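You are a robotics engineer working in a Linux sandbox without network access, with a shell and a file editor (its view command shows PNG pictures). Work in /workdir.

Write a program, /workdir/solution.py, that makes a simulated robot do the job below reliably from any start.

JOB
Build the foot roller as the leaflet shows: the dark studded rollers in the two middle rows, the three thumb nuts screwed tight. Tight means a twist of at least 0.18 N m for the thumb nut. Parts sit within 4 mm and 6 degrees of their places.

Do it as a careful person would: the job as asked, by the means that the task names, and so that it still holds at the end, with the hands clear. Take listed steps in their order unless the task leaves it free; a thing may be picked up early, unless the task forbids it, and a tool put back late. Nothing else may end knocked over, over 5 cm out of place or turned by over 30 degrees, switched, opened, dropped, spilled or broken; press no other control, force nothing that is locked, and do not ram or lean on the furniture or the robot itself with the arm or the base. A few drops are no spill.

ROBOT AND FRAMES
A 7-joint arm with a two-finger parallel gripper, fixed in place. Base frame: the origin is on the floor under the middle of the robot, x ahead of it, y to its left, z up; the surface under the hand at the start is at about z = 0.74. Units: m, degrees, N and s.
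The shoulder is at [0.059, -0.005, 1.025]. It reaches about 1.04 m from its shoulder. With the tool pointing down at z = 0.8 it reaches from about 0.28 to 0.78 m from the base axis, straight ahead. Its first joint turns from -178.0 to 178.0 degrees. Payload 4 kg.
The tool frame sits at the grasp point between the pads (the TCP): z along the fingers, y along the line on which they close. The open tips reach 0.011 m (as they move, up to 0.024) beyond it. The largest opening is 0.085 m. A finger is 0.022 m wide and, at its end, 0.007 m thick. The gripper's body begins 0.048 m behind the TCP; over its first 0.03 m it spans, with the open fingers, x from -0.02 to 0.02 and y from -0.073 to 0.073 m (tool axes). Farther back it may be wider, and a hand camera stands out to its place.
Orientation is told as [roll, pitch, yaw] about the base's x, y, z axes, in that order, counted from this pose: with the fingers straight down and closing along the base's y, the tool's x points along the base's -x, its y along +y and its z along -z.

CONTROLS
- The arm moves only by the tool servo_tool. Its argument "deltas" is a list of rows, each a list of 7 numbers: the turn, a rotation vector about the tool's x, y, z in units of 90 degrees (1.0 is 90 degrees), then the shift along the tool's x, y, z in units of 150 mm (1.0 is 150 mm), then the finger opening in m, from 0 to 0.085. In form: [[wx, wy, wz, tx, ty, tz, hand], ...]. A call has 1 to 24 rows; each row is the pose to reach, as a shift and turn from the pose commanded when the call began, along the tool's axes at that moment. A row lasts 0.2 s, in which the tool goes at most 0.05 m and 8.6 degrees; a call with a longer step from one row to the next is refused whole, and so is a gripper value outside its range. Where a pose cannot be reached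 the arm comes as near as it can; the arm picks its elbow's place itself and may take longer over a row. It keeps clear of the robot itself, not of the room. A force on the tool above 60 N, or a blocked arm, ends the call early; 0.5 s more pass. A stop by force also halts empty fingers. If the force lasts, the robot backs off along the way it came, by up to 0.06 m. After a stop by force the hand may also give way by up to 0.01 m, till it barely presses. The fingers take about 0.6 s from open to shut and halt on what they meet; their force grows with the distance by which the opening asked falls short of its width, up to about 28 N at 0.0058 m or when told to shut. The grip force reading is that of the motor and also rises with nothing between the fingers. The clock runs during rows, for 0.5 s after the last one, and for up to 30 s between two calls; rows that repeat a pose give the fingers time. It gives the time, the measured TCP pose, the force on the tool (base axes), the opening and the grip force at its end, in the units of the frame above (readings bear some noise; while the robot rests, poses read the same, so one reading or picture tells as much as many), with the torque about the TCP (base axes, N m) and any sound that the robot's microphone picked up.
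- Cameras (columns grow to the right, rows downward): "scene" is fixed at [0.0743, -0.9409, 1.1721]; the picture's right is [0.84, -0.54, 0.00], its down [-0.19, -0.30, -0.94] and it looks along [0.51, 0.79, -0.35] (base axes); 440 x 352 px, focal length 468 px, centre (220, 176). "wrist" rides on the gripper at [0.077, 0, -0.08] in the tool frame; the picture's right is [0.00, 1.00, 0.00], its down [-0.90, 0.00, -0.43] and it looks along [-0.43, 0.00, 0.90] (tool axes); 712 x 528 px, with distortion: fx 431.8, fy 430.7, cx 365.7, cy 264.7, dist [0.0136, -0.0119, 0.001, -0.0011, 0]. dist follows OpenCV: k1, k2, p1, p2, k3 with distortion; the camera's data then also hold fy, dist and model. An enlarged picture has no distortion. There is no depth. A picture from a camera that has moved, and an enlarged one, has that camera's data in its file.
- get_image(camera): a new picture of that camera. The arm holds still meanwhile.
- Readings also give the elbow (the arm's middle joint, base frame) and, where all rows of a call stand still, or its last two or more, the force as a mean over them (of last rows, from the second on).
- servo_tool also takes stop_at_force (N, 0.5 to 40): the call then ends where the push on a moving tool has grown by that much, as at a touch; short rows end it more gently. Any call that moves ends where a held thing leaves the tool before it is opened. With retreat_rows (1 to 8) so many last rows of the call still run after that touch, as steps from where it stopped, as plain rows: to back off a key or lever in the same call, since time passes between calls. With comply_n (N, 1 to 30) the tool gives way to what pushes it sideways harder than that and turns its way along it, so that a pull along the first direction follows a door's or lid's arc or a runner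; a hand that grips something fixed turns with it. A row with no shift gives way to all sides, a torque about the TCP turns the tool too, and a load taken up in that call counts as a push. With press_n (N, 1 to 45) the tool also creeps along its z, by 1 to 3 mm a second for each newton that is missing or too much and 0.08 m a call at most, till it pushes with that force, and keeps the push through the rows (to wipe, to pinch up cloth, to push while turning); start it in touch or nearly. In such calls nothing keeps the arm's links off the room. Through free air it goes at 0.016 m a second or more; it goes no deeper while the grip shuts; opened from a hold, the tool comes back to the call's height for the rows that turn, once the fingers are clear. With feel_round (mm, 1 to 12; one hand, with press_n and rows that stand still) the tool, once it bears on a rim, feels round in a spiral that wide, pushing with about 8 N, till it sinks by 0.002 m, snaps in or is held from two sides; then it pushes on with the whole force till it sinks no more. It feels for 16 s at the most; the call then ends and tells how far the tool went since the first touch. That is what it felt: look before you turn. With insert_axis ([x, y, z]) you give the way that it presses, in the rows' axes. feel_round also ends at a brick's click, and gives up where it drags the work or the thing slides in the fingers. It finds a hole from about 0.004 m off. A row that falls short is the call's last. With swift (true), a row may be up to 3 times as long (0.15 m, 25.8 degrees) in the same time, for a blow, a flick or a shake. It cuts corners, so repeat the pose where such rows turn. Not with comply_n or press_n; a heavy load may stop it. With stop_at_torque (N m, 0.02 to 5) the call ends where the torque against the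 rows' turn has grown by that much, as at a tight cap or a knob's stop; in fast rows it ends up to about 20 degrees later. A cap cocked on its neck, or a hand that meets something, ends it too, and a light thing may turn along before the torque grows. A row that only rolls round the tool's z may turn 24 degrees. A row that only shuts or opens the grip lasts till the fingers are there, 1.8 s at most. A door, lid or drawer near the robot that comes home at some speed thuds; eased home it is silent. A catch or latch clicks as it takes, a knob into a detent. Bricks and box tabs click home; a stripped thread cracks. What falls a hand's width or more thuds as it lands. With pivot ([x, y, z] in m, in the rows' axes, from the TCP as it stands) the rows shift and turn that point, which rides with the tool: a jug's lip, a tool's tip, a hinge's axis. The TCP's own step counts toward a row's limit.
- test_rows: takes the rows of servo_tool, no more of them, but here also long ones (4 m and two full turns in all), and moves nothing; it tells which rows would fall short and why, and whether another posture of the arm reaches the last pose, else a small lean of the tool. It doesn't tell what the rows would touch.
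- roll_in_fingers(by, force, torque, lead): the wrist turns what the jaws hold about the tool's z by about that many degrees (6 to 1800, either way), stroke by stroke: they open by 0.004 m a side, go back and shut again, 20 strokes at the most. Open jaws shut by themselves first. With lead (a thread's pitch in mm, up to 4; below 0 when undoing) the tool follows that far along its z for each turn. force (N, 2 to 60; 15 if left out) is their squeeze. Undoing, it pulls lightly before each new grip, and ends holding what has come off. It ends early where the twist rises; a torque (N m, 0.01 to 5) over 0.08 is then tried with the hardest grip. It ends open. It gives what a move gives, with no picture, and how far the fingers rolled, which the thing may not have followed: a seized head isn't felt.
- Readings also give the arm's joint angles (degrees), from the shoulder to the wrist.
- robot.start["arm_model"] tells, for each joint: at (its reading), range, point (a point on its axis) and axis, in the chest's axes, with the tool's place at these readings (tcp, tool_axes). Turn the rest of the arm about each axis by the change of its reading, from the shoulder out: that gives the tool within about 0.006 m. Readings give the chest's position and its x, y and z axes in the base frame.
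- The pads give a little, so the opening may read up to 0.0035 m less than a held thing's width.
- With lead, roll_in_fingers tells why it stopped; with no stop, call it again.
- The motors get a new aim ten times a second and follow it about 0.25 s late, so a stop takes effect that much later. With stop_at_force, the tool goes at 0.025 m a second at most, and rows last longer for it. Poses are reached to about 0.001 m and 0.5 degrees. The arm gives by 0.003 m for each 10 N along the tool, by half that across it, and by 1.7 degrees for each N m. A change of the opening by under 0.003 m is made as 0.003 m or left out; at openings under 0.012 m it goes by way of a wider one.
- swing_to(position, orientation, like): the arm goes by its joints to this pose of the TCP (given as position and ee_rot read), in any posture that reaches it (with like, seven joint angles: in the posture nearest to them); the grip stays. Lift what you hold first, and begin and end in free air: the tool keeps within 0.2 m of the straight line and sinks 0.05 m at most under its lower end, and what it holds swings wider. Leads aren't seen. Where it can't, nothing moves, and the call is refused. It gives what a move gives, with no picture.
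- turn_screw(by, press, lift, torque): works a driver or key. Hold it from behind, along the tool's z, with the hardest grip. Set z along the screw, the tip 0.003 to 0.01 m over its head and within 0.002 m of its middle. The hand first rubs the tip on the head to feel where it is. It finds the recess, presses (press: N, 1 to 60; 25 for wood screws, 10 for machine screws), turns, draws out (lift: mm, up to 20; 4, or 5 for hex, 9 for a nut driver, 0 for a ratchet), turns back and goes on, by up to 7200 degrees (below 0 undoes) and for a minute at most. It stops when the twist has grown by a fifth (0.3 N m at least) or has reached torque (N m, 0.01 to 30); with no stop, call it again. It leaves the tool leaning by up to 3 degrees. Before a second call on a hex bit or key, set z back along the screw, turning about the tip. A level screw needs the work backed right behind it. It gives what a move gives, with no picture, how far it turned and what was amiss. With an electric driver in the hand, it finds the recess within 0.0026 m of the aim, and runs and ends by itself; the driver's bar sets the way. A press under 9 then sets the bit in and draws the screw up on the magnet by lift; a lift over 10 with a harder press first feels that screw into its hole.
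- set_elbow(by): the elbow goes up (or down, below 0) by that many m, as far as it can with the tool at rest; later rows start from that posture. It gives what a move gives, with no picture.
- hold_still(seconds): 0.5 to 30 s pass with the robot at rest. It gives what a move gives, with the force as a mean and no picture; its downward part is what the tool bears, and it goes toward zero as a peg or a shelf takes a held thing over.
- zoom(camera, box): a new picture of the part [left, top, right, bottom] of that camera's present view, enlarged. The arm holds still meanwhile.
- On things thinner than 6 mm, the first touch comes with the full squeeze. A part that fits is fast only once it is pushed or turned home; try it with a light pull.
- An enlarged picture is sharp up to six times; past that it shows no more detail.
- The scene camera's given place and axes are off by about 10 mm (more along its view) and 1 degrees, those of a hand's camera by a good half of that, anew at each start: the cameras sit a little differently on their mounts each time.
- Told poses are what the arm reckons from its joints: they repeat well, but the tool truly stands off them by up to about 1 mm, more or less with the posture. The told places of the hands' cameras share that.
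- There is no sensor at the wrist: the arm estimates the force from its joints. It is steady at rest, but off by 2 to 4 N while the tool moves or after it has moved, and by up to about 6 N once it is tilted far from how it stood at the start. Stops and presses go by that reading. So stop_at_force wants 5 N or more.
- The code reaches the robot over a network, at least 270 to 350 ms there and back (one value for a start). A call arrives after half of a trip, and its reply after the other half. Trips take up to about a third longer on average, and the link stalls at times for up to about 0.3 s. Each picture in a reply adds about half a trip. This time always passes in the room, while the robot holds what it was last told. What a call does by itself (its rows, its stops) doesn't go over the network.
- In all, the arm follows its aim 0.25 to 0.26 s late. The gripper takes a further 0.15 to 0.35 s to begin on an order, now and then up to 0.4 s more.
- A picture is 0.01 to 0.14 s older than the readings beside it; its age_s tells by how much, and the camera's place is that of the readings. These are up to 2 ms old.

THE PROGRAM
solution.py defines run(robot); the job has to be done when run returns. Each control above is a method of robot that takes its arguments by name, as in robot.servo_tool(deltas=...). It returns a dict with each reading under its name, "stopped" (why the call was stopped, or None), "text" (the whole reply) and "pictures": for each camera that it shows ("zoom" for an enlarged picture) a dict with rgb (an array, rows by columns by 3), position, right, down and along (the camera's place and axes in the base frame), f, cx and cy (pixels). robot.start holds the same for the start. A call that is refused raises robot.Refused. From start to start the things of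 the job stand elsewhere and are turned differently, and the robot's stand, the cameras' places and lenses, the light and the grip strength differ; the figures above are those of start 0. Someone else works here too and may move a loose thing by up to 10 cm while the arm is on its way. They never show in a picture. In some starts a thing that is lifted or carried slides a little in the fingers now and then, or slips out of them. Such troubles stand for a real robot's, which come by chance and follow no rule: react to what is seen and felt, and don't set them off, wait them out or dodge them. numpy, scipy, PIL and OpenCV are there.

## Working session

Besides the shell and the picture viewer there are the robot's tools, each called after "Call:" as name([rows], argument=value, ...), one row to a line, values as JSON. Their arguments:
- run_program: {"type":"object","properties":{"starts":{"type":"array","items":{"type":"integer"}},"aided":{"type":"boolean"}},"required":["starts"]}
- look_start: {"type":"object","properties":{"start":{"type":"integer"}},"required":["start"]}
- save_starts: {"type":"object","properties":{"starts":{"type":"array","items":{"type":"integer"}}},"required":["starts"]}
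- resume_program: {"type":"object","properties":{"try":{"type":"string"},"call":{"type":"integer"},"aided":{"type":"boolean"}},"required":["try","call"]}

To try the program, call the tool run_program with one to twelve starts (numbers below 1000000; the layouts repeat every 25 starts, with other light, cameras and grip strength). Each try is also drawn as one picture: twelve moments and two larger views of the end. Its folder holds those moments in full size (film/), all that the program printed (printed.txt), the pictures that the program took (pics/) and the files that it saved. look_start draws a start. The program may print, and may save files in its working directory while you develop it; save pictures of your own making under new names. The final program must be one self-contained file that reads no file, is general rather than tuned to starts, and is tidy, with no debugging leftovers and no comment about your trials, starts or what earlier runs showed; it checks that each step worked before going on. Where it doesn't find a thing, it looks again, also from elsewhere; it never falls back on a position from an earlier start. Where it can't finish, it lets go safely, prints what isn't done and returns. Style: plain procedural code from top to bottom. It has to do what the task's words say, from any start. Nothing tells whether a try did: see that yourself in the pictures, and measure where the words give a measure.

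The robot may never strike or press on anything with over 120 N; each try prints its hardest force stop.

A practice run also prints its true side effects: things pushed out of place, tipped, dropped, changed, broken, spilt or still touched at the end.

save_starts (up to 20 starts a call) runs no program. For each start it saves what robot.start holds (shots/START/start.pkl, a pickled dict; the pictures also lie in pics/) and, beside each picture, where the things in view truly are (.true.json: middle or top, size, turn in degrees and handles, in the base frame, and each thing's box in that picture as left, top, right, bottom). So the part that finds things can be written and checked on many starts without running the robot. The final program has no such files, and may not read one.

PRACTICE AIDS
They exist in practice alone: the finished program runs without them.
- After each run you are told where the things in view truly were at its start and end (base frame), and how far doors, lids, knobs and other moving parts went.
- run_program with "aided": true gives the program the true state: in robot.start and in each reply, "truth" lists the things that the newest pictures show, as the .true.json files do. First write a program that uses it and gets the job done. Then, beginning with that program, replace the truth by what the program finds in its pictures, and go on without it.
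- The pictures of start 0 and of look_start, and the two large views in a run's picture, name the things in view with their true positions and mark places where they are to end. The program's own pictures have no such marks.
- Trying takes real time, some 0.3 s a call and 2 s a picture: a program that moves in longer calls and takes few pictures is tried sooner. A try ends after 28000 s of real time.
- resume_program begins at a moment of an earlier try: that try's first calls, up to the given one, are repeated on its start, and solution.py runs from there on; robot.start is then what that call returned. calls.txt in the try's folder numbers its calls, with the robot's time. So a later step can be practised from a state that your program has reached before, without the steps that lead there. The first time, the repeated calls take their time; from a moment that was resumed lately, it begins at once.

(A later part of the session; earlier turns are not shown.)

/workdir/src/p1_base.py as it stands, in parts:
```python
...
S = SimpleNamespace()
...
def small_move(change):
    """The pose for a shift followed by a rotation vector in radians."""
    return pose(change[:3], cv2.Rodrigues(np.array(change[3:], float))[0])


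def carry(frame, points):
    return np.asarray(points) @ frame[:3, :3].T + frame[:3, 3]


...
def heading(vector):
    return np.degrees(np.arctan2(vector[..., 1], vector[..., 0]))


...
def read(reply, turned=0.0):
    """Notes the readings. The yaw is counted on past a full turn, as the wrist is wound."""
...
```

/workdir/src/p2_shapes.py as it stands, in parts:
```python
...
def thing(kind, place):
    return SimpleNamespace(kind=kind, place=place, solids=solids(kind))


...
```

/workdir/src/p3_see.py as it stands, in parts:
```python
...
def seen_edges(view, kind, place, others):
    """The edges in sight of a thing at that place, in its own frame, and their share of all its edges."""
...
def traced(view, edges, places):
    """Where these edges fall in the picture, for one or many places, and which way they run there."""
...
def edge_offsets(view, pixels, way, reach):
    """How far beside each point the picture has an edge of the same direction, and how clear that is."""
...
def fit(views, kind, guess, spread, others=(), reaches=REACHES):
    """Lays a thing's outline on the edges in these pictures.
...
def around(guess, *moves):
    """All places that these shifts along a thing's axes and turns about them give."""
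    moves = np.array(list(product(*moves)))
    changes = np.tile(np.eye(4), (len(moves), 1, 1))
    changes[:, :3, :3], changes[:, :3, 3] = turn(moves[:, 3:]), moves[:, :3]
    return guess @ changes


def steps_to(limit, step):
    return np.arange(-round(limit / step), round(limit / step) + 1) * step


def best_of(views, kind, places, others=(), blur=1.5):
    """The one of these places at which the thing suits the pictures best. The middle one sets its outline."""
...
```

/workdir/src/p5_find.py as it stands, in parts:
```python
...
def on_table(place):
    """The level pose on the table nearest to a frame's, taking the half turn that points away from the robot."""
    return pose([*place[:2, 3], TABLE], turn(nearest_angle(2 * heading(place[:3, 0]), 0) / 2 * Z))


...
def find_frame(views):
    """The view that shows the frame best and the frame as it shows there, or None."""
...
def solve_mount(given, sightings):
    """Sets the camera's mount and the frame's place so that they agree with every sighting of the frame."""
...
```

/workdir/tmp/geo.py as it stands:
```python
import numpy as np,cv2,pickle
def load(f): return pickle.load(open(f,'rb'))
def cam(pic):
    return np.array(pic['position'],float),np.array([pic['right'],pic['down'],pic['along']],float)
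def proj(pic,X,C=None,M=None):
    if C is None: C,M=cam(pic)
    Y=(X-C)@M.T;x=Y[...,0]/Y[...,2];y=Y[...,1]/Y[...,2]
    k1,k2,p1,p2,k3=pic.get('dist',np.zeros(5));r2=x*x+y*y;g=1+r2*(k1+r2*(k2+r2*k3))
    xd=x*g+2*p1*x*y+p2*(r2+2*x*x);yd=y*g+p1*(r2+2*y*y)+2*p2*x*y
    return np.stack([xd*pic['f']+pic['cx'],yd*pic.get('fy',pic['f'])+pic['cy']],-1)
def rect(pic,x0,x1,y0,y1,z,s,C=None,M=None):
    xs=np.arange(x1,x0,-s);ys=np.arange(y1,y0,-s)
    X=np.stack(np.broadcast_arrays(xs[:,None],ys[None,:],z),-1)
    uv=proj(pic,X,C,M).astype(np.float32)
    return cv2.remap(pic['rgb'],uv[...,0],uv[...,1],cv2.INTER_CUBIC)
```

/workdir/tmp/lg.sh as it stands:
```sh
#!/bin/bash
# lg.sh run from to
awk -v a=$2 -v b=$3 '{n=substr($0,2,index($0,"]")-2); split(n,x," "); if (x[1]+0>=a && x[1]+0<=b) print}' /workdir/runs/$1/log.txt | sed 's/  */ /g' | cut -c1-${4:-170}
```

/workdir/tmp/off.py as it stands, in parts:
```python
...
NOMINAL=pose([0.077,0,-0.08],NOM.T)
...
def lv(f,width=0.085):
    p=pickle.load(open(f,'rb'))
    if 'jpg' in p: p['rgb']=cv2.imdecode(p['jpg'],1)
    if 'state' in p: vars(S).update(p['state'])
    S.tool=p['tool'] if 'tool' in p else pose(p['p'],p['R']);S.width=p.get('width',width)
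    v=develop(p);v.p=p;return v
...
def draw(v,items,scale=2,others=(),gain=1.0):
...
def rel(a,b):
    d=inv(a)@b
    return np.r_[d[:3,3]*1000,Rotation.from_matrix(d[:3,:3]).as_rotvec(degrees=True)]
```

```bash
cd /workdir; cat tmp/off.py; cat tmp/d17.py; tmp/lg.sh 035_start41 1002 99999 200 | grep -v "press\|survey\|take_stock\|build_in\|roll:\|force on the\|---" | head -90
```

```text
import pickle,glob,time,sys,os
exec(''.join(open(f).read() for f in sorted(glob.glob('/workdir/src/p[0-9]*.py'))))
np.set_printoptions(precision=2,suppress=True,linewidth=200)
NOM=np.array([[0,1,0],[-0.9023,0,-0.4312],[-0.4312,0,0.9023]])
NOMINAL=pose([0.077,0,-0.08],NOM.T)
def mount8():
    x=np.r_[np.array([-5.3,3.5,-5.6])/1000,np.radians([-0.41,-0.22,0.48])]
    return pose(NOMINAL[:3,3]+NOM.T@x[:3],(Rotation.from_rotvec(x[3:]).as_matrix()@NOM).T)
S.mount=NOMINAL;S.built=[];S.missed=[];S.palettes={};S.doubt=0.001
def lv(f,width=0.085):
    p=pickle.load(open(f,'rb'))
    if 'jpg' in p: p['rgb']=cv2.imdecode(p['jpg'],1)
    if 'state' in p: vars(S).update(p['state'])
    S.tool=p['tool'] if 'tool' in p else pose(p['p'],p['R']);S.width=p.get('width',width)
    v=develop(p);v.p=p;return v
def kind_of(n):
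    return {'frame':'frame','rail':'rail','nut':'nut','leaflet':'leaflet'}.get(n.split()[-1],n.split()[0])
def true_things(T):
    out=[]
    for t in T:
        k=kind_of(t['name']);c=np.array(t['centre'],float)
        if k=='frame': out.append(thing(k,pose([c[0],c[1],TABLE],turn(Z*(t['yaw']+90)))))
        elif k=='rail': out.append(thing(k,pose(c,turn(Z*(t['yaw']+90)))))
        elif k=='leaflet': out.append(thing(k,pose(c,turn(Z*(t['yaw']+90))@turn(Y*30))))
        elif k in HALF: out.append(thing(k,pose(c,turn(Z*t['yaw']))))
    return out
def draw(v,items,scale=2,others=(),gain=1.0):
    im=np.clip(v.image[:,:,::-1]*115*gain,0,255).astype(np.uint8)
    im=cv2.resize(im,None,fx=scale,fy=scale,interpolation=2)
    for it in items:
        e,_=seen_edges(v,it.kind,it.place,[o for o in others if o is not it])
        if not len(e):continue
        px,w=traced(v,e,it.place)
        for p,d in zip(px,w):
            q=(p+0.5)*scale-0.5
            cv2.line(im,tuple(np.rint((q-d*1.5)*16).astype(int)),tuple(np.rint((q+d*1.5)*16).astype(int)),(255,255,0),1,cv2.LINE_AA,4)
    return im
def rel(a,b):
    d=inv(a)@b
    return np.r_[d[:3,3]*1000,Rotation.from_matrix(d[:3,:3]).as_rotvec(degrees=True)]
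import pickle,sys
for k in range(int(sys.argv[2]),int(sys.argv[3])):
    p=pickle.load(open(f'/workdir/runs/{sys.argv[1]}/v{k:03d}.pkl','rb'))
    print(k,[tuple(round(c*1000) for c in t['centre']) for t in p['truth'] if sys.argv[4] in t['name'] and 'leaflet' not in t['name']])
[1002 2076] insert True [ 629.3 -165.4 810.4] y178 l20 j[-27. 43. -12. 96. 6. 23. 13.] off [ 0.4 -0.4 -0. ] 
[1006 2081] see_frame True v170 [-0.1 -0.1 0.1 -0. 0.1 0. ] m 0.49/0.49 err [ 1.6 -0.8 1.1] (tilt 0 yaw -92.0) 
[1006 2081] sits_right True [-0.6 -0.2 0.9 -0.2 -0.8 -0.1] m 0.70 err [ 1.2 -0.7 0.6] (tilt 0 yaw 88.0) 
[1012 2094] see_again True v171 [ 669. -447.9 756. ] err [ 1. -1.9 2. ] (tilt 0 yaw 26.0) tool [ 664.6 -440.9 805.5] y114 l44 j[ -6. 62. 38. 79. -5. 13. -46.] 
[1023 2118] STOP servo_tool STRESS drop [0.6353, 0.0808, 0.8598] [3.1, 1.0, -1.1] 0.0
[1023 2118] travel False [635.6 80.6 858.9] y118 l44 at [635.3 80.8 859.8] y118 l44 
[1023 2118] insert False [635.3 80.8 859.8] y118 l44 j[ 60. 62. 59. 86. -8. 46. -80.] off [-0.4 0.2 24.9] 
[1025 2122] put_aside None [635.6 80.6 889.4] y118 l44 
[1064 2195] examine None v181 at [640. 33.] -> nut[640.4 33.2 784.6] ax[-41. -21. -89.] zz-0.89 m0.48/0.47 err [ 1.4 -1.8 0.6] (tilt 152 yaw -17.0) cpu9
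[1069 2216] see_again True v182 [639. 32.6 784.8] err [-0. -2.4 0.8] (tilt 152 yaw -17.0) tool [634.4 27.9 840.1] y-150 l39 j[-35. 45. -37. 111. -64. 2. 108.] 
[1072 2221] see_again True v183 [639.5 32.4 785.2] err [ 0.5 -2.6 1.2] (tilt 152 yaw -17.0) tool [635.3 25.6 841.7] y-146 l33 j[-18. 40. -10. 104. -52. 24. 91.] 
[1083 2241] pick False w 0.0151 [637. 29.1 843.7] y-145 l35 firm False cpu5
[1090 2260] put_aside None [416.8 299.9 810.3] y0 l0 
[1128 2336] examine None v193 at [ 493. -457.] -> nut[ 493.9 -461.6 750.1] ax[ 2. 2. 100.] zz1.00 m0.53/0.52 err [-1.1 -2.6 2.1] (tilt 0 yaw 105.0) cpu19
[1131 2362] travel False [324.4 309.7 874.8] y179 l47 at [393.7 -48.6 897. ] y165 l30 
[1137 2374] examine None v195 at [430. 306.] -> nut[432. 295.9 751.5] ax[-49. -3. 87.] zz0.87 m0.34/0.24 err [ 5. -5.1 -1.5] (tilt 90 yaw 92.0) cpu7
[1145 2406] see_again False v196 [432. 295.9 751.5] err [ 5. -5.1 -1.5] (tilt 90 yaw 92.0) tool [421.6 294.7 800.9] y-176 l29 j[ 78. 39. 35. 125. 29. 0. -78.] 
[1145 2406] pick False w 0.0364 [421.6 294.7 800.9] y-176 l29 firm True 
[1145 2406] put_aside None [421.6 294.7 800.9] y-176 l29 
[1183 2478] examine None v206 at [430. 306.] -> nut[429.9 301.9 750.2] ax[-33. -32. 89.] zz0.89 m0.39/0.32 err [ 2.9 0.9 -2.8] (tilt 90 yaw 92.0) cpu10
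[1192 2510] see_again False v207 [429.9 301.9 750.2] err [ 2.9 0.9 -2.8] (tilt 90 yaw 92.0) tool [423.4 294.6 799.9] y-137 l27 j[ 30. 34. -8. 129. -2. -9. 10.] 
[1192 2510] pick False w 0.0355 [423.4 294.6 799.9] y-137 l27 firm True 
[1192 2510] put_aside None [423.4 294.6 799.9] y-137 l27 
[1230 2582] examine None v217 at [430. 306.] -> nut[430.7 301.5 751.7] ax[-99. -3. 10.] zz0.10 m0.32/0.32 err [ 3.7 0.5 -1.3] (tilt 90 yaw 92.0) cpu10
[1239 2617] see_again True v218 [430.1 301.6 752.2] err [ 3.1 0.6 -0.8] (tilt 90 yaw 92.0) tool [414.9 307.7 800.3] y-0 l25 j[ 49. 34. -1. 123. 83. 15. 50.] 
[1256 2645] see_held True v219 slid [ 0.9 -0.2 2.8 0. 0.7 -0. ] m 0.12/0.37 err [-0.8 0.8 1.9] (tilt 171 yaw 26.0) 
[1256 2645] see_frame True v219 [-1. 3.3 -0.4 -0.2 0.2 -0. ] m 0.21/0.57 err [0.9 1.7 0.2] (tilt 0 yaw -92.0) 
[1259 2649] see_held True v220 slid [-0.1 -0.1 0. -0. -0.1 -0. ] m 0.38/0.42 err [-0.7 1.8 2.5] (tilt 171 yaw 26.0) 
[1259 2649] see_frame True v220 [ 0.1 0.1 0.3 0. -0. 0.1] m 0.54/0.54 err [0.9 1.8 0.5] (tilt 0 yaw -92.0) 
[1269 2662] see_held True v221 slid [-0. -0. 0.1 0. -0.1 0. ] m 0.39/0.42 err [-1.1 1.1 2.8] (tilt 171 yaw 26.0) 
[1269 2662] see_frame True v221 [ 0. -0.2 0. 0. 0. -0. ] m 0.54/0.53 err [0.9 1.6 0.5] (tilt 0 yaw -92.0) 
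[1279 2676] see_held True v222 slid [-0. -0.1 0.1 0. -0.1 0. ] m 0.41/0.43 err [-0.7 1.4 2. ] (tilt 172 yaw 26.0) 
[1279 2676] see_frame True v222 [-0.1 -0.1 -0.2 -0. 0. -0. ] m 0.52/0.52 err [0.8 1.5 0.3] (tilt 0 yaw -92.0) 
[1289 2690] see_held True v223 slid [-0. -0. 0.1 0. -0.2 0. ] m 0.40/0.43 err [-0.9 1. 2.9] (tilt 171 yaw 26.0) 
[1289 2690] see_frame True v223 [ 0.1 0.3 0.1 -0. -0. 0. ] m 0.57/0.57 err [0.9 1.8 0.4] (tilt 0 yaw -92.0) 
[1297 2702] insert False [629.3 61.3 851.1] y-124 l59 j[-14. 49. 10. 107. 89. -63. -29.] off [-0. 0.1 22.6] 
[1302 2715] put_aside None [419.9 36.3 797.2] y-126 l58 
[1340 2792] examine None v233 at [430. 54.] -> nut[430.8 49. 744.6] ax[ -1. 5. -100.] zz-1.00 m0.52/0.42 err [ 0.8 0. -3.4] (tilt 180 yaw 24.0) cpu18
[1350 2827] examine None v236 at [ 493. -457.] -> nut[ 493.1 -460.4 747.6] ax[ 7. -9. 99.] zz0.99 m0.51/0.50 err [-1.9 -1.4 -0.4] (tilt 0 yaw 105.0) cpu10
[1355 2848] see_again False v237 [430.8 49. 744.6] err [ 0.8 0. -3.4] (tilt 180 yaw 24.0) tool [424.5 53.5 799.3] y134 l42 j[ 64. 44. 31. 137. -90. -21. 2.] 
[1355 2848] pick False w 0.0364 [424.5 53.5 799.3] y134 l42 firm False 
[1355 2848] put_aside None [424.5 53.5 799.3] y134 l42 
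[1393 2925] examine None v247 at [430. 54.] -> nut[430.9 49.1 744.8] ax[ 0. 5. -100.] zz-1.00 m0.54/0.44 err [ 0.9 0.1 -3.2] (tilt 180 yaw 24.0) cpu10
[1393 2925] plan_drag [432.1 50. 781.4] y180 l0 way [-25. 0. 0.] 
[1423 2993] drag None [402.3 50. 820.6] y180 l0 
[1423 2993] put_aside None [402.3 50. 820.6] y180 l0 
[1461 3063] examine None v257 at [388. 47.] -> nut[386. 48.2 746.1] ax[ 0. 1. -100.] zz-1.00 m0.57/0.53 err [ 1. 0.2 -1.9] (tilt 180 yaw 24.0) cpu9
[1466 3082] see_again True v258 [384.3 48.5 747. ] err [-0.7 0.5 -1. ] (tilt 180 yaw 24.0) tool [379.1 53.4 798.4] y138 l44 j[ 91. 59. 60. 145. 44. -6. -135.] 
[1477 3099] pick False w 0.0257 [378.9 54.1 798.1] y138 l40 firm False 
[1483 3116] put_aside None [390.9 29.4 793.7] y90 l46 
[1521 3190] examine None v268 at [ 493. -457.] -> nut[ 491.6 -459.5 748. ] ax[ 26. -16. 95.] zz0.95 m0.50/0.42 err [-3.4 -0.5 0. ] (tilt 0 yaw 105.0) cpu18
[1530 3224] examine None v271 at [395. 54.] -> nut[392.8 47.2 753. ] ax[ -1. 100. 1.] zz0.01 m0.41/0.41 err [ 1.8 -0.8 0. ] (tilt 90 yaw 0.0) cpu10
[1538 3253] see_again True v272 [392.6 48.3 752.7] err [ 1.6 0.3 -0.3] (tilt 90 yaw 0.0) tool [392.8 62.6 799. ] y-89 l23 j[ 24. 36. -8. 119. 37. 44. 29.] 
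[1551 3275] see_held True v273 slid [ 0.1 -0.5 0.3 0.1 -0.1 0. ] m 0.68/0.48 err [0.6 0.8 1.9] (tilt 1 yaw -40.0) 
[1551 3275] see_frame True v273 [ 2. -1.4 0.1 0. -0. -0. ] m 0.55/0.56 err [2.8 0.4 0.5] (tilt 0 yaw -92.0) 
[1561 3289] see_held True v274 slid [-0.2 0. 0.2 0. -0.4 0. ] m 0.67/0.68 err [0.2 0.4 2.5] (tilt 1 yaw -40.0) 
[1561 3289] see_frame True v274 [ 0.2 0.1 0.5 0. -0. -0. ] m 0.56/0.56 err [2. 0.5 1. ] (tilt 0 yaw -92.0) 
[1571 3303] see_held True v275 slid [ 0. 0. 0.1 0. -0.2 0. ] m 0.67/0.68 err [-0.2 0.7 2. ] (tilt 1 yaw -41.0) 
[1571 3303] see_frame True v275 [ 0.2 0.1 0.1 0. -0. 0.2] m 0.57/0.57 err [2.2 0.6 1. ] (tilt 0 yaw -92.0) 
[1581 3316] see_held True v276 slid [ 0. 0. -0. 0. -0.1 0. ] m 0.69/0.69 err [-0.2 0.5 2.5] (tilt 1 yaw -40.0) 
[1581 3316] see_frame True v276 [ 0.3 -0.2 -0.2 -0. 0. -0.1] m 0.56/0.56 err [2.5 0.4 0.9] (tilt 0 yaw -92.0) 
[1591 3330] see_held True v277 slid [ 0. -0. 0. 0. -0. 0.] m 0.69/0.69 err [0.6 0.6 2.7] (tilt 1 yaw -41.0) 
[1591 3330] see_frame True v277 [-0.1 0. 0.1 0. -0. -0. ] m 0.56/0.56 err [2.4 0.4 1. ] (tilt 0 yaw -92.0) 
[1599 3342] insert False [628.4 65.1 852.6] y-145 l65 j[-32. 53. -22. 125. 48. -49. 10.] off [-0. 0.1 22.6] 
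[1604 3355] put_aside None [419.1 38.4 800.2] y-132 l65 
[1642 3432] examine None v287 at [430. 54.] -> nut[430.5 48.9 745.8] ax[ -0. 1. 100.] zz1.00 m0.58/0.56 err [ 1.5 -0.1 -2.2] (tilt 0 yaw -27.0) cpu9
[1647 3451] see_again True v288 [430.3 48. 747.6] err [ 1.3 -1. -0.4] (tilt 0 yaw -27.0) tool [429.8 48.7 798.2] y150 l1 j[ 15. 32. 10. 120. -9. 29. -29.] 
[1659 3471] see_held True v289 slid [ 0.2 -0.6 0.5 0.1 -0.1 0. ] m 0.70/0.73 err [ 1.7 -1.9 0.3] (tilt 1 yaw -19.0) 
[1659 3471] see_frame True v289 [-0.2 -2.3 -0.5 -0. 0. -0.5] m 0.17/0.46 err [ 2.2 -1.9 0.4] (tilt 0 yaw -92.0) 
[1669 3485] see_held True v290 slid [-0.1 -0. 0.2 0. -0.2 0. ] m 0.72/0.72 err [ 1.5 -1.9 0.6] (tilt 0 yaw -17.0) 
[1669 3485] see_frame True v290 [-0.4 -0.3 -0.1 0. 0. 0. ] m 0.45/0.45 err [ 1.8 -2.2 0.4] (tilt 0 yaw -92.0) 
[1676 3496] insert True [641. 72. 832.5] y151 l0 j[ 12. 49. 10. 72. -9. 60. -30.] off [-0.5 0.3 0.4] 
[1681 3504] see_frame True v291 [0.4 0.6 0.4 0.2 0. 0.1] m 0.50/0.50 err [ 2.2 -1.7 0.8] (tilt 0 yaw -92.0) 
[1710 3737] tighten True 
[1712 3739] see_frame True v292 [-0.2 0.1 -1. -0.2 -0.1 0.1] m 0.49/0.49 err [ 2. -2.5 -0.3] (tilt 0 yaw -92.0) 
[1712 3739] sits_right True [ 0.3 -0.5 2.2 -0.4 -0.5 0. ] m 0.68 err [ 1.8 -1.6 -0.3] (tilt 0 yaw -43.0) 
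[1717 3750] see_again True v293 [ 751.1 -453.4 755.2] err [ 1.1 -1.4 1.2] (tilt 0 yaw 57.0) tool [ 738.4 -462.8 805.9] y162 l44 j[-50. 64. -22. 66. -0. 11. 30.] 
[1720 3754] see_again True v294 [ 751.3 -453.2 755.6] err [ 1.3 -1.2 1.6] (tilt 0 yaw 57.0) tool [ 740.2 -464.1 806.5] y171 l44 j[-56. 68. -32. 60. 3. 20. 40.] 
[1730 3780] insert False [628.7 -46.1 858.4] y172 l44 j[-12. 36. -13. 123. -24. -25. 22.] off [-0.2 0.1 23.8] 
[1732 3783] put_aside None [628.9 -46. 888.1] y172 l44 
[1769 3848] examine None v304 at [ 703. -450.] -> nut[ 706.9 -452.2 756.3] ax[ 0. 1. 100.] zz1.00 m0.57/0.56 err [ 0.9 -3.2 2.3] (tilt 0 yaw 166.0) | nut[ 706.2 -453.1 768.6] ax[ 2. -10. 99.] zz0.99 m
[1774 3874] see_again True v305 [ 706.3 -453.2 768.7] err [ 0.3 -4.2 14.7] (tilt 0 yaw 166.0) tool [ 701.7 -453.5 824.7] y137 l19 j[-24. 67. 38. 42. -42. 60. 10.] 
[1777 3878] see_again True v306 [ 706.2 -453.1 768.2] err [ 0.2 -4.1 14.2] (tilt 0 yaw 166.0) tool [ 702.7 -450.3 823.8] y135 l33 j[-16. 61. 38. 66. -46. 32. 16.] 
[1780 3883] see_again True v307 [ 706.4 -453.3 767.4] err [ 0.4 -4.3 13.4] (tilt 0 yaw 166.0) tool [ 705.1 -451.8 825.2] y138 l22 j[-21. 66. 40. 47. -41. 55. 10.] 
[1783 3887] see_again True v308 [ 706.6 -453.8 767.5] err [ 0.6 -4.8 13.5] (tilt 0 yaw 166.0) tool [ 704.6 -452.6 824.5] y147 l28 j[-23. 62. 32. 58. -44. 42. 28.] 
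[1783 3887] pick False w 0.0364 [ 704.6 -452.6 824.5] y147 l28 firm False 
[1783 3887] put_aside None [ 704.6 -452.6 824.5] y147 l28 
[1821 3959] examine None v318 at [ 486. -457.] -> nut[ 486.3 -459. 748.1] ax[ 19. -20. 96.] zz0.96 m0.50/0.45 err [-2.7 0. 0.1] (tilt 0 yaw 103.0) cpu10
[1826 3979] see_again True v319 [ 707.3 -451.2 755.9] err [ 1.3 -2.2 1.9] (tilt 0 yaw 166.0) tool [ 698.8 -444.2 805.9] y102 l44 j[ 3. 79. 70. 62. -44. 39. -38.] 
[1832 3992] see_again True v320 [ 705.9 -451.3 755.7] err [-0.1 -2.3 1.7] (tilt 0 yaw 166.0) tool [ 697.3 -450.7 808.4] y177 l46 j[-51. 61. -8. 70. -61. 28. 97.] 
```

```bash
cd /workdir; cat > tmp/d20.py <<'E'
exec(open('/workdir/tmp/off.py').read())
run=sys.argv[1]
vs=[lv(f'/workdir/runs/{run}/v{k:03d}.pkl') for k in range(1,12)]
p=pickle.load(open(f'/workdir/runs/{run}/v001.pkl','rb'))
print({k:v for k,v in p.items() if k not in('jpg','state','truth')})
given=p['state']['mount']
p12=pickle.load(open(f'/workdir/runs/{run}/v012.pkl','rb'))
vars(S).update(p12['state'])
print('given',rel(NOMINAL,given),'solved',rel(NOMINAL,S.mount))
ims=[]
for v in vs[7:]:
    seen=fit([v],'frame',S.frame.place,(0.005,0.005,0.005,1,1,1))
    print(rel(S.frame.place,seen.place),seen.match,seen.share)
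    ims.append(draw(v,[seen],1))
cv2.imwrite('/workdir/tmp/a.png',np.vstack([np.hstack(ims[:2]),np.hstack(ims[2:])]))
E
python tmp/d20.py 035_start41
```

```text
{'position': array([ 0.58, -0.1 ,  1.16]), 'right': array([-0., -1., -0.]), 'down': array([-0.99,  0.  , -0.12]), 'along': array([ 0.12,  0.  , -0.99]), 'f': 431.8, 'cx': 365.7, 'cy': 264.7, 'fy': 430.7, 'dist': array([ 0.01, -0.01,  0.  , -0.  ,  0.  ]), 'model': 'radial', 'age_s': 0.108, 'tool': array([[ 0.85, -0.  ,  0.53,  0.56],
       [-0.  , -1.  ,  0.  , -0.1 ],
       [ 0.53, -0.  , -0.85,  1.05],
       [ 0.  ,  0.  ,  0.  ,  1.  ]]), 'width': 0.0852}
given [-0.67 -0.57 -0.61 -0.03 -0.09  0.05] solved [ 3.62 -0.2   7.38  0.2  -0.16 -0.5 ]
[ 1.18 -1.1   0.    0.63 -1.19 -0.69] 0.20866447760047185 0.7654545454545455
[ 2.29 -1.36 -0.83 -0.47 -0.31 -0.66] 0.2871198440196284 0.5527272727272727
[ 2.38 -3.05  0.34  0.02 -0.17  0.63] 0.7593664107193255 0.6254545454545455
[ 0.59 -2.05 -0.65 -0.72 -0.48 -0.17] 0.38770816878732817 0.5581818181818182
```

View /workdir/tmp/a.png

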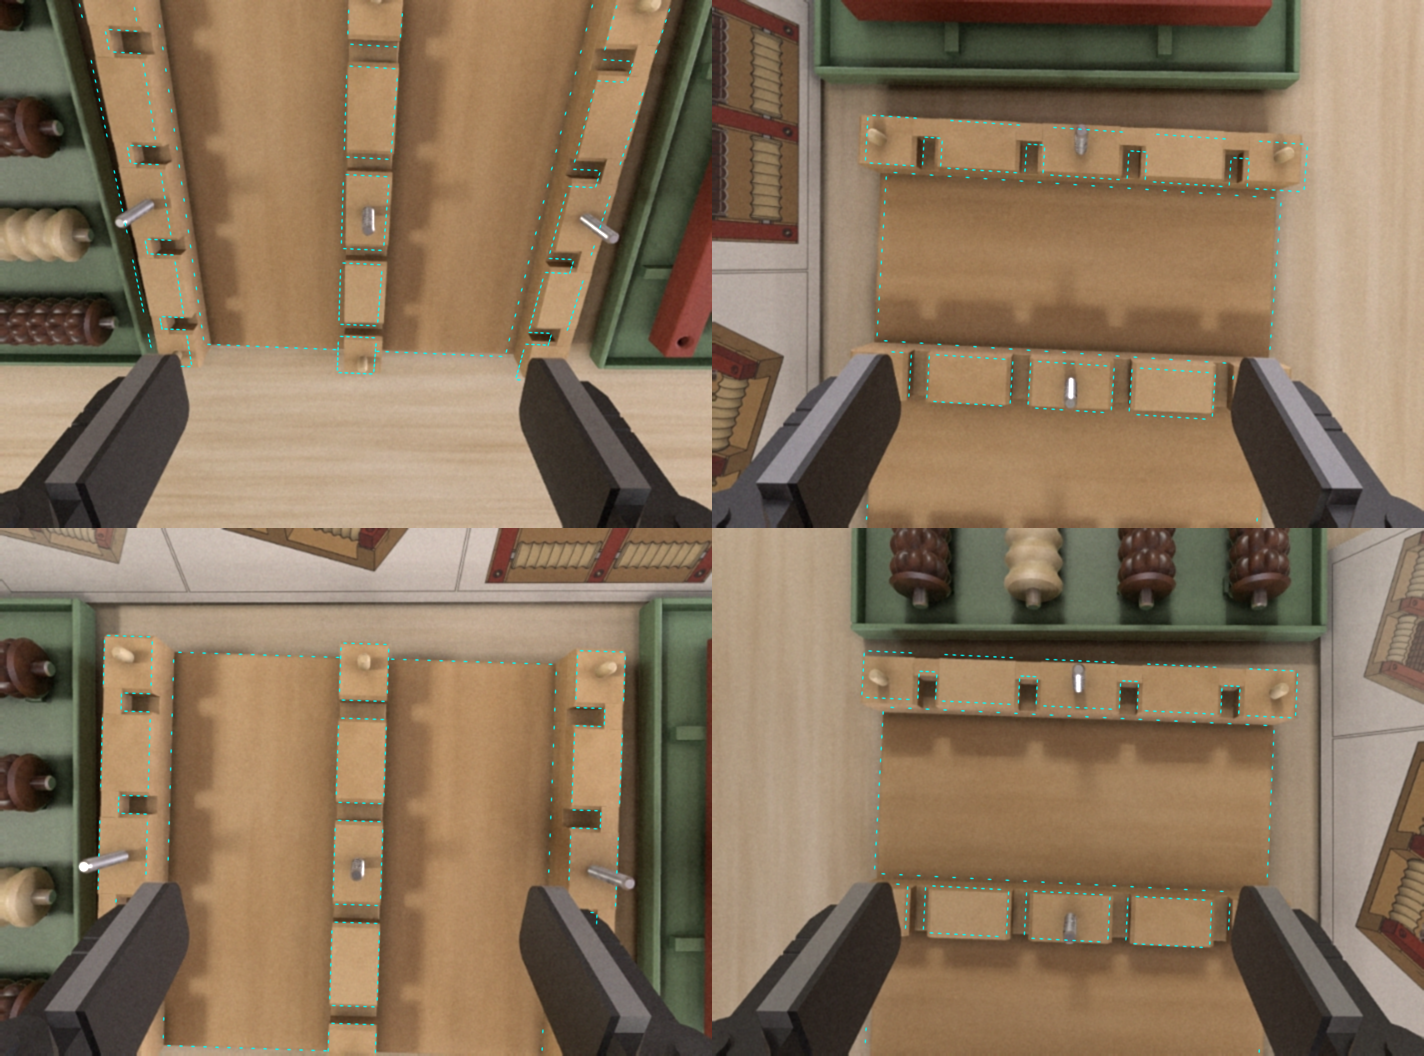

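```bash
cd /workdir; cat > tmp/d21.py <<'E'
exec(open('/workdir/tmp/off.py').read())
def redo(run,verbose=True):
    vs=[lv(f'/workdir/runs/{run}/v{k:03d}.pkl') for k in range(1,12)]
    p=pickle.load(open(f'/workdir/runs/{run}/v001.pkl','rb'))
    vars(S).update(p['state']);S.frame=None;S.built=[]
    S.table_tint = np.median([view.tints[:300:4, ::4] for view in vs[4:7]], (0, 1, 2))
    given=S.mount
    view,seen=find_frame(vs[:7])
    S.frame = thing("frame", on_table(seen.place))
    sightings = [(view.tool, inv(view.tool @ S.mount) @ seen.place)]
    misfit = solve_mount(given, sightings)
    used=[view]
    for view in vs[7:]:
        places = around(S.frame.place, *[steps_to(0.016, 0.001)] * 2, steps_to(0.006, 0.006), [0], [0], [0])
        seen = fit([view], "frame", best_of([view], "frame", places), (0.005, 0.005, 0.005, 1, 1, 1))
        if verbose: print('  m',round(seen.match,2),round(seen.share,2))
        if seen.match > 0.5:
            sightings.append((view.tool, inv(view.tool @ S.mount) @ seen.place))
            misfit = solve_mount(given, sightings);used.append(view)
    print(run,'misfit',round(misfit,2),len(sightings),'mount',rel(NOMINAL,S.mount))
    for tool,seen in sightings:
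        if verbose: print('   ',rel(S.frame.place,tool@S.mount@seen))
    T=[t for v in vs for t in (v.p['truth'] or []) if t['name'].endswith('frame')]
    if T: print('   frame',S.frame.place[:3,3]*1000,heading(S.frame.place[:3,0]),T[0]['centre'],T[0]['yaw'])
    return used
if __name__=='__main__':
    for r in sys.argv[1:]: redo(r)
E
python tmp/d21.py 035_start41 035_start40 035_start44 035_start47
```

```text
  m 0.77 0.68
  m 0.77 0.5
  m 0.77 0.58
  m 0.73 0.5
035_start41 misfit 1.14 5 mount [ 3.62 -0.2   7.38  0.2  -0.16 -0.5 ]
    [-0.53 -0.39 -0.46 -0.05 -0.02 -0.1 ]
    [ 0.41 -0.24 -0.2  -0.01 -0.3  -0.1 ]
    [ 0.17  0.22  0.83 -0.04 -0.44  0.04]
    [ 0.09  0.18  0.51 -0.04 -0.1   0.04]
    [-0.22  0.16 -0.92 -0.69  0.04  0.11]
   frame [636.77 -47.41 740.  ] -1.6853126206236295 [0.635, -0.046, 0.774] -92.0
  m 0.79 0.68
  m 0.8 0.48
  m 0.78 0.61
  m 0.74 0.48
035_start40 misfit 0.44 5 mount [-0.38  0.72 -7.39 -0.09  0.08 -0.38]
    [-0.17 -0.18 -0.75  0.    0.07 -0.05]
    [ 0.35  0.   -0.08  0.04 -0.05 -0.01]
    [-0.15  0.08  0.03 -0.08  0.13 -0.04]
    [ 0.13  0.23 -0.01  0.03 -0.04  0.04]
    [-0.11 -0.13  0.37  0.02  0.06  0.06]
   frame [ 639.48 -150.4   740.  ] -0.10391398939882733 [0.64, -0.15, 0.774] -90.0
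  m 0.75 0.8
  m 0.74 0.48
  m 0.74 0.61
  m 0.68 0.48
035_start44 misfit 2.11 5 mount [  4.78   1.79 -13.52  -0.37   0.1   -0.07]
    [-0.57  0.63  3.89  1.14  0.65  0.07]
    [ 0.75 -0.02 -0.31 -0.01 -0.12  0.  ]
    [-0.08  0.06 -0.33 -0.37  0.18 -0.02]
    [ 0.04 -0.33 -0.22 -0.12 -0.09 -0.04]
    [-0.   -0.16 -0.03 -0.17 -0.06 -0.  ]
   frame [ 632.43 -105.89  740.  ] 1.1251953185202423 [0.632, -0.106, 0.774] -89.0
  m 0.74 0.68
  m 0.73 0.49
  m 0.73 0.58
  m 0.71 0.49
035_start47 misfit 0.45 5 mount [ 0.93 -0.91  4.7   0.26  0.34  0.18]
    [ 0.15  0.17 -0.47 -0.07 -0.01 -0.04]
    [ 0.11 -0.11 -0.16  0.04 -0.02  0.02]
    [-0.23  0.16  0.23 -0.16  0.15 -0.04]
    [ 0.11  0.01 -0.02  0.01  0.04  0.02]
    [-0.15 -0.24  0.34 -0.1   0.16  0.03]
   frame [ 624.89 -102.51  740.  ] -4.123517903094222 [0.625, -0.103, 0.774] -94.0
```

```bash
cd /workdir; python - <<'E'
import pickle,glob
for f in sorted(glob.glob('runs/03[45]*/v001.pkl')):
    p=pickle.load(open(f,'rb'));print(f,p['f'],p['fy'],p['cx'],p['cy'],p['dist'])
E
cat tmp/ba0.py | head -60; ls runs | tr '\n' ' '; nproc; df -h . | tail -1
```

```text
runs/034_start33/v001.pkl 431.8 430.7 365.7 264.7 [ 0.0136 -0.0119  0.001  -0.0011  0.    ]
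runs/035_start40/v001.pkl 431.8 430.7 365.7 264.7 [ 0.0136 -0.0119  0.001  -0.0011  0.    ]
runs/035_start41/v001.pkl 431.8 430.7 365.7 264.7 [ 0.0136 -0.0119  0.001  -0.0011  0.    ]
runs/035_start42/v001.pkl 431.8 430.7 365.7 264.7 [ 0.0136 -0.0119  0.001  -0.0011  0.    ]
runs/035_start43/v001.pkl 431.8 430.7 365.7 264.7 [ 0.0136 -0.0119  0.001  -0.0011  0.    ]
runs/035_start44/v001.pkl 431.8 430.7 365.7 264.7 [ 0.0136 -0.0119  0.001  -0.0011  0.    ]
runs/035_start45/v001.pkl 431.8 430.7 365.7 264.7 [ 0.0136 -0.0119  0.001  -0.0011  0.    ]
runs/035_start46/v001.pkl 431.8 430.7 365.7 264.7 [ 0.0136 -0.0119  0.001  -0.0011  0.    ]
runs/035_start47/v001.pkl 431.8 430.7 365.7 264.7 [ 0.0136 -0.0119  0.001  -0.0011  0.    ]
import sys;sys.path.insert(0,'tmp')
from geo import *
from scipy.optimize import least_squares
from scipy.spatial.transform import Rotation as Rot
P=[load(f'runs/005_start8/pic{i:03d}.pkl') for i in range(14)]
for p in P:
    C,M=cam(p);print(np.round(p['R'].T@(C-p['p']),4),np.round((M@p['R']).ravel(),4),p['age_s'])
print(P[0]['truth'][:2] if isinstance(P[0]['truth'],list) else P[0]['truth'].keys())
a=np.hstack([cv2.resize(P[4]['rgb'][150:400,60:660],None,fx=3,fy=3,interpolation=cv2.INTER_CUBIC)])
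b=np.hstack([cv2.resize(P[3]['rgb'][180:330,60:660],None,fx=3,fy=3,interpolation=cv2.INTER_CUBIC)])
cv2.imwrite('tmp/a.png',np.clip(np.vstack([a,b])[:,:,::-1]*1.4,0,255))
002_start1 004_start5 005_start8 006_start8 007_start8 008_start8 009_start20 009_start22 009_start3 009_start5 009_start6 009_start9 010_start8 011_start8 012_start8 013_start8 014_start11 014_start13 014_start15 014_start20 014_start23 014_start3 015_start20 016_start20 016_start23 017_start15 017_start8 018_start13 018_start16 018_start23 018_start25 018_start26 018_start27 018_start29 018_start32 019_start16 020_start29 021_start29 022_start16 022_start33 023_start33 023_start34 023_start35 023_start36 023_start37 023_start39 024_start35 025_start35 026_start35 027_start35 028_start35 029_start35 030_start35 031_start33 032_start34 033_start34 034_start33 035_start40 035_start41 035_start42 035_start43 035_start44 035_start45 035_start46 035_start47 2
/dev/vda        252G   34G   48G  42% /
```

```bash
cd /workdir; cat > tmp/d22.py <<'E'
exec(open('/workdir/tmp/d21.py').read().split("if __name__")[0])
def corr(view,place):
    seen=fit([view],'frame',place,(0.005,0.005,0.005,1,1,1))
    edges,_=seen_edges(view,'frame',seen.place,())
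    px,way=traced(view,edges,seen.place)
    off,across,clear=edge_offsets(view,px,way,2)
    ok=clear>0.5
    return edges[ok,:3],(px+off[:,None]*across)[ok],across[ok],np.sqrt(np.mean(off[ok]**2))
def ba(views,cs,free):
    m0,f0=S.mount,S.frame.place
    def res(u):
        out=[]
        m=m0@small_move(u[:6]);f=f0@small_move([*u[6:8],0,0,0,u[8]])
        k=u[9:]*free
        for v,(P,px,ac,_) in zip(views,cs):
            r=carry(inv(v.tool@m)@f,P);r=r[:,:2]/r[:,2:]
            r=r*(1+k[0]+k[3]*(r**2).sum(1,keepdims=True))*[1+k[4],1]
            q=r*[v.lens[0,0],v.lens[1,1]]+v.lens[:2,2]+k[1:3]*430
            out.append(((q-px)*ac).sum(1))
        return np.r_[np.concatenate(out),u[9:]]
    r=least_squares(res,np.zeros(14),x_scale=0.01,loss='soft_l1',f_scale=0.5)
    u=r.x
    print('   free',free,'rms',np.sqrt(np.mean(r.fun**2)).round(3),'mount',rel(NOMINAL,m0@small_move(u[:6])),'frame',(f0@small_move([*u[6:8],0,0,0,u[8]]))[:2,3]*1000,'f%',(u[9]*100).round(2),'c',u[10:12]*430,'k1',u[12].round(4),'asp%',(u[13]*100).round(2))
if __name__=='__main__':
  for run in sys.argv[1:]:
    views=redo(run,False)
    cs=[corr(v,S.frame.place) for v in views]
    print('   own rms',np.array([c[3] for c in cs]),[len(c[0]) for c in cs])
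    for free in ([0,0,0,0,0],[1,0,0,0,0],[1,1,1,0,0],[1,1,1,1,1]): ba(views,cs,np.array(free))
E
python tmp/d22.py 035_start41 035_start40 035_start44 035_start47
```

```text
035_start41 misfit 1.14 5 mount [ 3.62 -0.2   7.38  0.2  -0.16 -0.5 ]
   frame [636.77 -47.41 740.  ] -1.6853126206236295 [0.635, -0.046, 0.774] -92.0
   own rms [0.44 0.33 0.33 0.48 0.36] [408, 335, 243, 293, 240]
   free [0 0 0 0 0] rms 0.77 mount [ 3.92  0.86  7.49  0.44 -0.26 -0.74] frame [636.81 -47.25] f% 0.0 c [0. 0.] k1 0.0 asp% 0.0
   free [1 0 0 0 0] rms 0.754 mount [ 3.67  0.77  9.07  0.42 -0.21 -0.77] frame [636.8  -47.24] f% -0.66 c [0. 0.] k1 0.0 asp% 0.0
   free [1 1 1 0 0] rms 0.728 mount [ 3.76  1.04  8.92  0.22 -0.05 -0.82] frame [636.77 -47.22] f% -0.64 c [1.49 2.09] k1 0.0 asp% 0.0
   free [1 1 1 1 1] rms 0.712 mount [ 3.87  1.18  8.31  0.35 -0.09 -0.79] frame [636.77 -47.24] f% -0.67 c [1.32 1.2 ] k1 0.0069 asp% 0.14
035_start40 misfit 0.44 5 mount [-0.38  0.72 -7.39 -0.09  0.08 -0.38]
   frame [ 639.48 -150.4   740.  ] -0.10391398939882733 [0.64, -0.15, 0.774] -90.0
   own rms [0.5  0.26 0.34 0.47 0.37] [421, 332, 242, 311, 228]
   free [0 0 0 0 0] rms 0.521 mount [-0.28  0.93 -7.37 -0.04  0.06 -0.46] frame [ 639.55 -150.35] f% 0.0 c [0. 0.] k1 0.0 asp% 0.0
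   free [1 0 0 0 0] rms 0.501 mount [-0.03  0.87 -5.84 -0.05  0.01 -0.44] frame [ 639.54 -150.35] f% -0.61 c [0. 0.] k1 0.0 asp% 0.0
   free [1 1 1 0 0] rms 0.491 mount [ 0.04  0.86 -5.93 -0.1   0.14 -0.46] frame [ 639.54 -150.35] f% -0.58 c [1.21 0.33] k1 0.0 asp% 0.0
   free [1 1 1 1 1] rms 0.49 mount [ 0.04  0.86 -5.97 -0.1   0.14 -0.46] frame [ 639.54 -150.35] f% -0.56 c [1.2  0.37] k1 0.0003 asp% -0.01
035_start44 misfit 2.11 5 mount [  4.78   1.79 -13.52  -0.37   0.1   -0.07]
   frame [ 632.43 -105.89  740.  ] 1.1251953185202423 [0.632, -0.106, 0.774] -89.0
   own rms [0.49 0.46 0.42 0.47 0.49] [370, 382, 232, 300, 218]
   free [0 0 0 0 0] rms 0.619 mount [  5.36   1.26 -13.66  -0.48  -0.04   0.04] frame [ 632.62 -105.94] f% 0.0 c [0. 0.] k1 0.0 asp% 0.0
   free [1 0 0 0 0] rms 0.61 mount [  5.36   1.24 -12.62  -0.49  -0.04   0.04] frame [ 632.61 -105.94] f% -0.41 c [0. 0.] k1 0.0 asp% 0.0
   free [1 1 1 0 0] rms 0.611 mount [  5.36   1.19 -12.52  -0.43  -0.03   0.04] frame [ 632.61 -105.94] f% -0.44 c [ 0.05 -0.58] k1 0.0 asp% 0.0
   free [1 1 1 1 1] rms 0.593 mount [  5.36   1.17 -13.33  -0.46  -0.06   0.04] frame [ 632.62 -105.93] f% -0.18 c [-0.22 -0.3 ] k1 0.0072 asp% -0.18
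035_start47 misfit 0.45 5 mount [ 0.93 -0.91  4.7   0.26  0.34  0.18]
   frame [ 624.89 -102.51  740.  ] -4.123517903094222 [0.625, -0.103, 0.774] -94.0
   own rms [0.54 0.41 0.35 0.5  0.52] [395, 330, 239, 284, 232]
   free [0 0 0 0 0] rms 0.551 mount [ 0.58 -1.14  4.67  0.22  0.41  0.12] frame [ 624.93 -102.5 ] f% 0.0 c [0. 0.] k1 0.0 asp% 0.0
   free [1 0 0 0 0] rms 0.548 mount [ 0.59 -1.15  5.44  0.22  0.41  0.13] frame [ 624.93 -102.5 ] f% -0.33 c [0. 0.] k1 0.0 asp% 0.0
   free [1 1 1 0 0] rms 0.545 mount [ 0.55 -1.24  5.72  0.36  0.36  0.13] frame [ 624.93 -102.49] f% -0.42 c [-0.42 -1.28] k1 0.0 asp% 0.0
   free [1 1 1 1 1] rms 0.545 mount [ 0.55 -1.28  5.67  0.34  0.36  0.13] frame [ 624.92 -102.49] f% -0.36 c [-0.42 -1.17] k1 0.0001 asp% -0.05
```

```bash
cd /workdir; python - <<'E'
import pickle,glob
f=sorted(glob.glob('shots/*/start.pkl'))[0]
s=pickle.load(open(f,'rb'));print(f,s.keys());print(s['arm_model']);print(s['joint angles'],s['chest position'],s['chest axes'],s['position'])
E
cat > tmp/d23.py <<'E'
exec(open('/workdir/tmp/d21.py').read().split("if __name__")[0])
for r in sorted(glob.glob('/workdir/runs/0[123]*')):
    run=os.path.basename(r)
    if os.path.exists(r+'/v012.pkl') and run[:3] in ('014','018','023','035'):
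        try: redo(run,False)
        except Exception as e: print(run,repr(e)[:80])
E
python tmp/d23.py
```

```text
shots/0/start.pkl dict_keys(['stopped', 'text', 'time_s', 'position', 'ee_rot', 'force', 'torque', 'gripper_width', 'gripper_force', 'joint angles', 'elbow', 'chest position', 'chest axes', 'pictures', 'arm_model'])
{'at': [-9.73, 30.06, -45.29, 79.69, 21.3, 78.89, 144.24], 'range': [[-175.0, 175.0], [-126.0, 126.0], [-175.0, 175.0], [2.0, 145.0], [-175.0, 175.0], [-117.0, 117.0], [-175.0, 175.0]], 'point': [[0.06, 0.0, -0.1284], [0.0591, -0.0053, 0.0], [0.1619, -0.0294, 0.1821], [0.2627, -0.0421, 0.3664], [0.4257, 0.0823, 0.3287], [0.51, 0.1432, 0.3084], [0.51, 0.1433, 0.1409]], 'axis': [[0.0, 0.0, 1.0], [0.169, 0.9856, 0.0], [-0.4938, 0.0847, -0.8655], [-0.4873, 0.7973, 0.356], [-0.797, -0.5728, 0.1918], [-0.5837, 0.812, -0.0004], [-0.0009, -0.0001, 1.0]], 'slides': [False, False, False, False, False, False, False], 'tcp': [0.5102, 0.1433, -0.0011], 'tool_axes': [[-1.0, 0.001, -0.0009], [0.001, 1.0, 0.0001], [0.0009, 0.0001, -1.0]]}
[-9.7, 30.1, -45.3, 79.7, 21.3, 78.9, 144.2] [0.0, -0.0001, 1.0249] [[1.0, -0.0004, 0.0], [0.0004, 1.0, 0.0], [0.0, 0.0, 1.0]] [0.5103, 0.1432, 1.0237]
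014_start11 misfit 0.39 5 mount [ 0.28 -1.89  2.32  0.23  0.28 -0.9 ]
   frame [ 633.6  -105.06  740.  ] -2.197497881736076 [0.634, -0.105, 0.774] -92.0
014_start13 misfit 0.41 5 mount [-1.98  0.18 -5.45  0.62  0.31  0.02]
   frame [ 640.28 -199.86  740.  ] 0.19136505491639547 [0.64, -0.2, 0.774] -90.0
014_start15 misfit 0.39 5 mount [ 2.7   2.83  6.63  0.01 -0.28 -0.21]
   frame [ 640.08 -150.14  740.  ] 0.11281286564088183 [0.64, -0.15, 0.774] -90.0
014_start20 misfit 0.52 5 mount [ 0.75  0.48  2.16 -0.27 -0.14  0.23]
   frame [642.95 -12.56 740.  ] -1.8307219266267287 [0.643, -0.013, 0.774] -92.0
014_start23 misfit 0.51 5 mount [ 2.33  1.78 -4.74 -0.34  0.25 -0.1 ]
   frame [ 639.81 -100.29  740.  ] 0.01656559665283332 [0.64, -0.1, 0.774] -90.0
014_start3 misfit 0.6 5 mount [-0.9   1.91 -3.06 -0.09  0.07 -0.02]
   frame [639.22 -99.65 740.  ] 0.04381767390574371 [0.64, -0.1, 0.774] -90.0
018_start13 misfit 0.5 5 mount [-1.82 -0.07 -5.42  0.59  0.31 -0.02]
   frame [ 640.22 -200.02  740.  ] 0.19205669050880517 [0.64, -0.2, 0.774] -90.0
018_start16 misfit 0.59 5 mount [-4.84  4.56  1.49  0.02  0.24  0.82]
   frame [635.14 -45.54 740.  ] -1.7443698671812637 [0.635, -0.046, 0.774] -92.0
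018_start23 misfit 0.54 5 mount [ 2.09  1.95 -4.8  -0.31  0.27 -0.09]
   frame [ 639.79 -100.19  740.  ] -0.022369894459847914 [0.64, -0.1, 0.774] -90.0
018_start25 misfit 0.54 5 mount [-3.85 -2.82  1.17 -0.64 -0.06 -0.19]
   frame [644.53 -97.74 740.  ] 1.8786672214959603 [0.645, -0.098, 0.774] -88.0
018_start26 misfit 0.64 5 mount [-1.3  -1.68  6.73 -0.46  0.3   0.11]
   frame [ 615.58 -196.31  740.  ] 5.137649676728753 [0.615, -0.197, 0.774] -85.0
018_start27 misfit 0.5 5 mount [ 0.67 -6.52 -7.75 -0.13  0.56 -0.07]
   frame [640.63 -49.19 740.  ] 4.342580919268042 [0.64, -0.049, 0.774] -86.0
018_start29 misfit 0.46 5 mount [-1.2   0.52  0.86 -0.17 -0.49  0.21]
   frame [ 648.05 -139.52  740.  ] 0.18324647755272583 [0.648, -0.139, 0.774] -90.0
018_start32 misfit 0.49 5 mount [-4.35  4.26  1.95 -0.42  0.17 -0.32]
   frame [ 609.19 -148.6   740.  ] 4.7537695514390625 [0.609, -0.149, 0.774] -85.0
023_start33 misfit 0.52 5 mount [-4.66  1.75  7.93 -0.57  0.1   0.18]
   frame [ 640.45 -100.07  740.  ] -0.012726990992887034 [0.64, -0.1, 0.774] -90.0
023_start34 misfit 0.4 5 mount [ 1.94  2.49  4.61 -0.06  0.09 -0.19]
   frame [636.1  -97.61 740.  ] 2.5559434587873806 [0.636, -0.098, 0.774] -87.0
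023_start35 misfit 0.55 5 mount [-0.09 -1.32 -5.94  0.44  0.12  0.64]
   frame [635.22 -98.48 740.  ] -3.2799281570605503 [0.635, -0.098, 0.774] -93.0
023_start36 misfit 0.7 5 mount [ 1.9  -6.47 -5.58 -0.17 -0.24 -0.14]
   frame [ 633.16 -104.84  740.  ] -1.9018303272568946 [0.634, -0.105, 0.774] -92.0
023_start37 misfit 0.47 5 mount [ 0.52 -0.25  1.43  0.16  0.22  0.02]
   frame [620.5  -89.14 740.  ] 1.1168778467304645 [0.62, -0.089, 0.774] -89.0
023_start39 misfit 0.42 5 mount [-1.51  2.51  2.16  0.46  0.14 -0.03]
   frame [ 646.49 -198.33  740.  ] 1.9280456317247792 [0.646, -0.198, 0.774] -88.0
035_start40 misfit 0.44 5 mount [-0.38  0.72 -7.39 -0.09  0.08 -0.38]
   frame [ 639.48 -150.4   740.  ] -0.10391398939882733 [0.64, -0.15, 0.774] -90.0
035_start41 misfit 1.14 5 mount [ 3.62 -0.2   7.38  0.2  -0.16 -0.5 ]
   frame [636.77 -47.41 740.  ] -1.6853126206236295 [0.635, -0.046, 0.774] -92.0
035_start42 misfit 0.52 5 mount [ 1.88 -4.63 -0.31  0.37  0.16  0.4 ]
   frame [640.18 -50.88 740.  ] -0.11358073837172489 [0.64, -0.05, 0.774] -90.0
035_start43 misfit 0.42 5 mount [-1.48  4.11  0.75 -0.13 -0.23  0.81]
   frame [ 628.61 -100.23  740.  ] 1.1941687969913009 [0.629, -0.099, 0.774] -89.0
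035_start44 misfit 2.11 5 mount [  4.78   1.79 -13.52  -0.37   0.1   -0.07]
   frame [ 632.43 -105.89  740.  ] 1.1251953185202423 [0.632, -0.106, 0.774] -89.0
035_start45 misfit 0.54 5 mount [ 0.45  2.25  5.63  0.36 -0.61 -0.08]
   frame [643.32 -12.43 740.  ] -1.9766807619696143 [0.643, -0.013, 0.774] -92.0
035_start46 misfit 0.39 5 mount [3.03 0.52 6.68 0.16 0.09 0.05]
   frame [ 633.01 -199.6   740.  ] 0.684323195540106 [0.633, -0.2, 0.774] -89.0
035_start47 misfit 0.45 5 mount [ 0.93 -0.91  4.7   0.26  0.34  0.18]
   frame [ 624.89 -102.51  740.  ] -4.123517903094222 [0.625, -0.103, 0.774] -94.0
```

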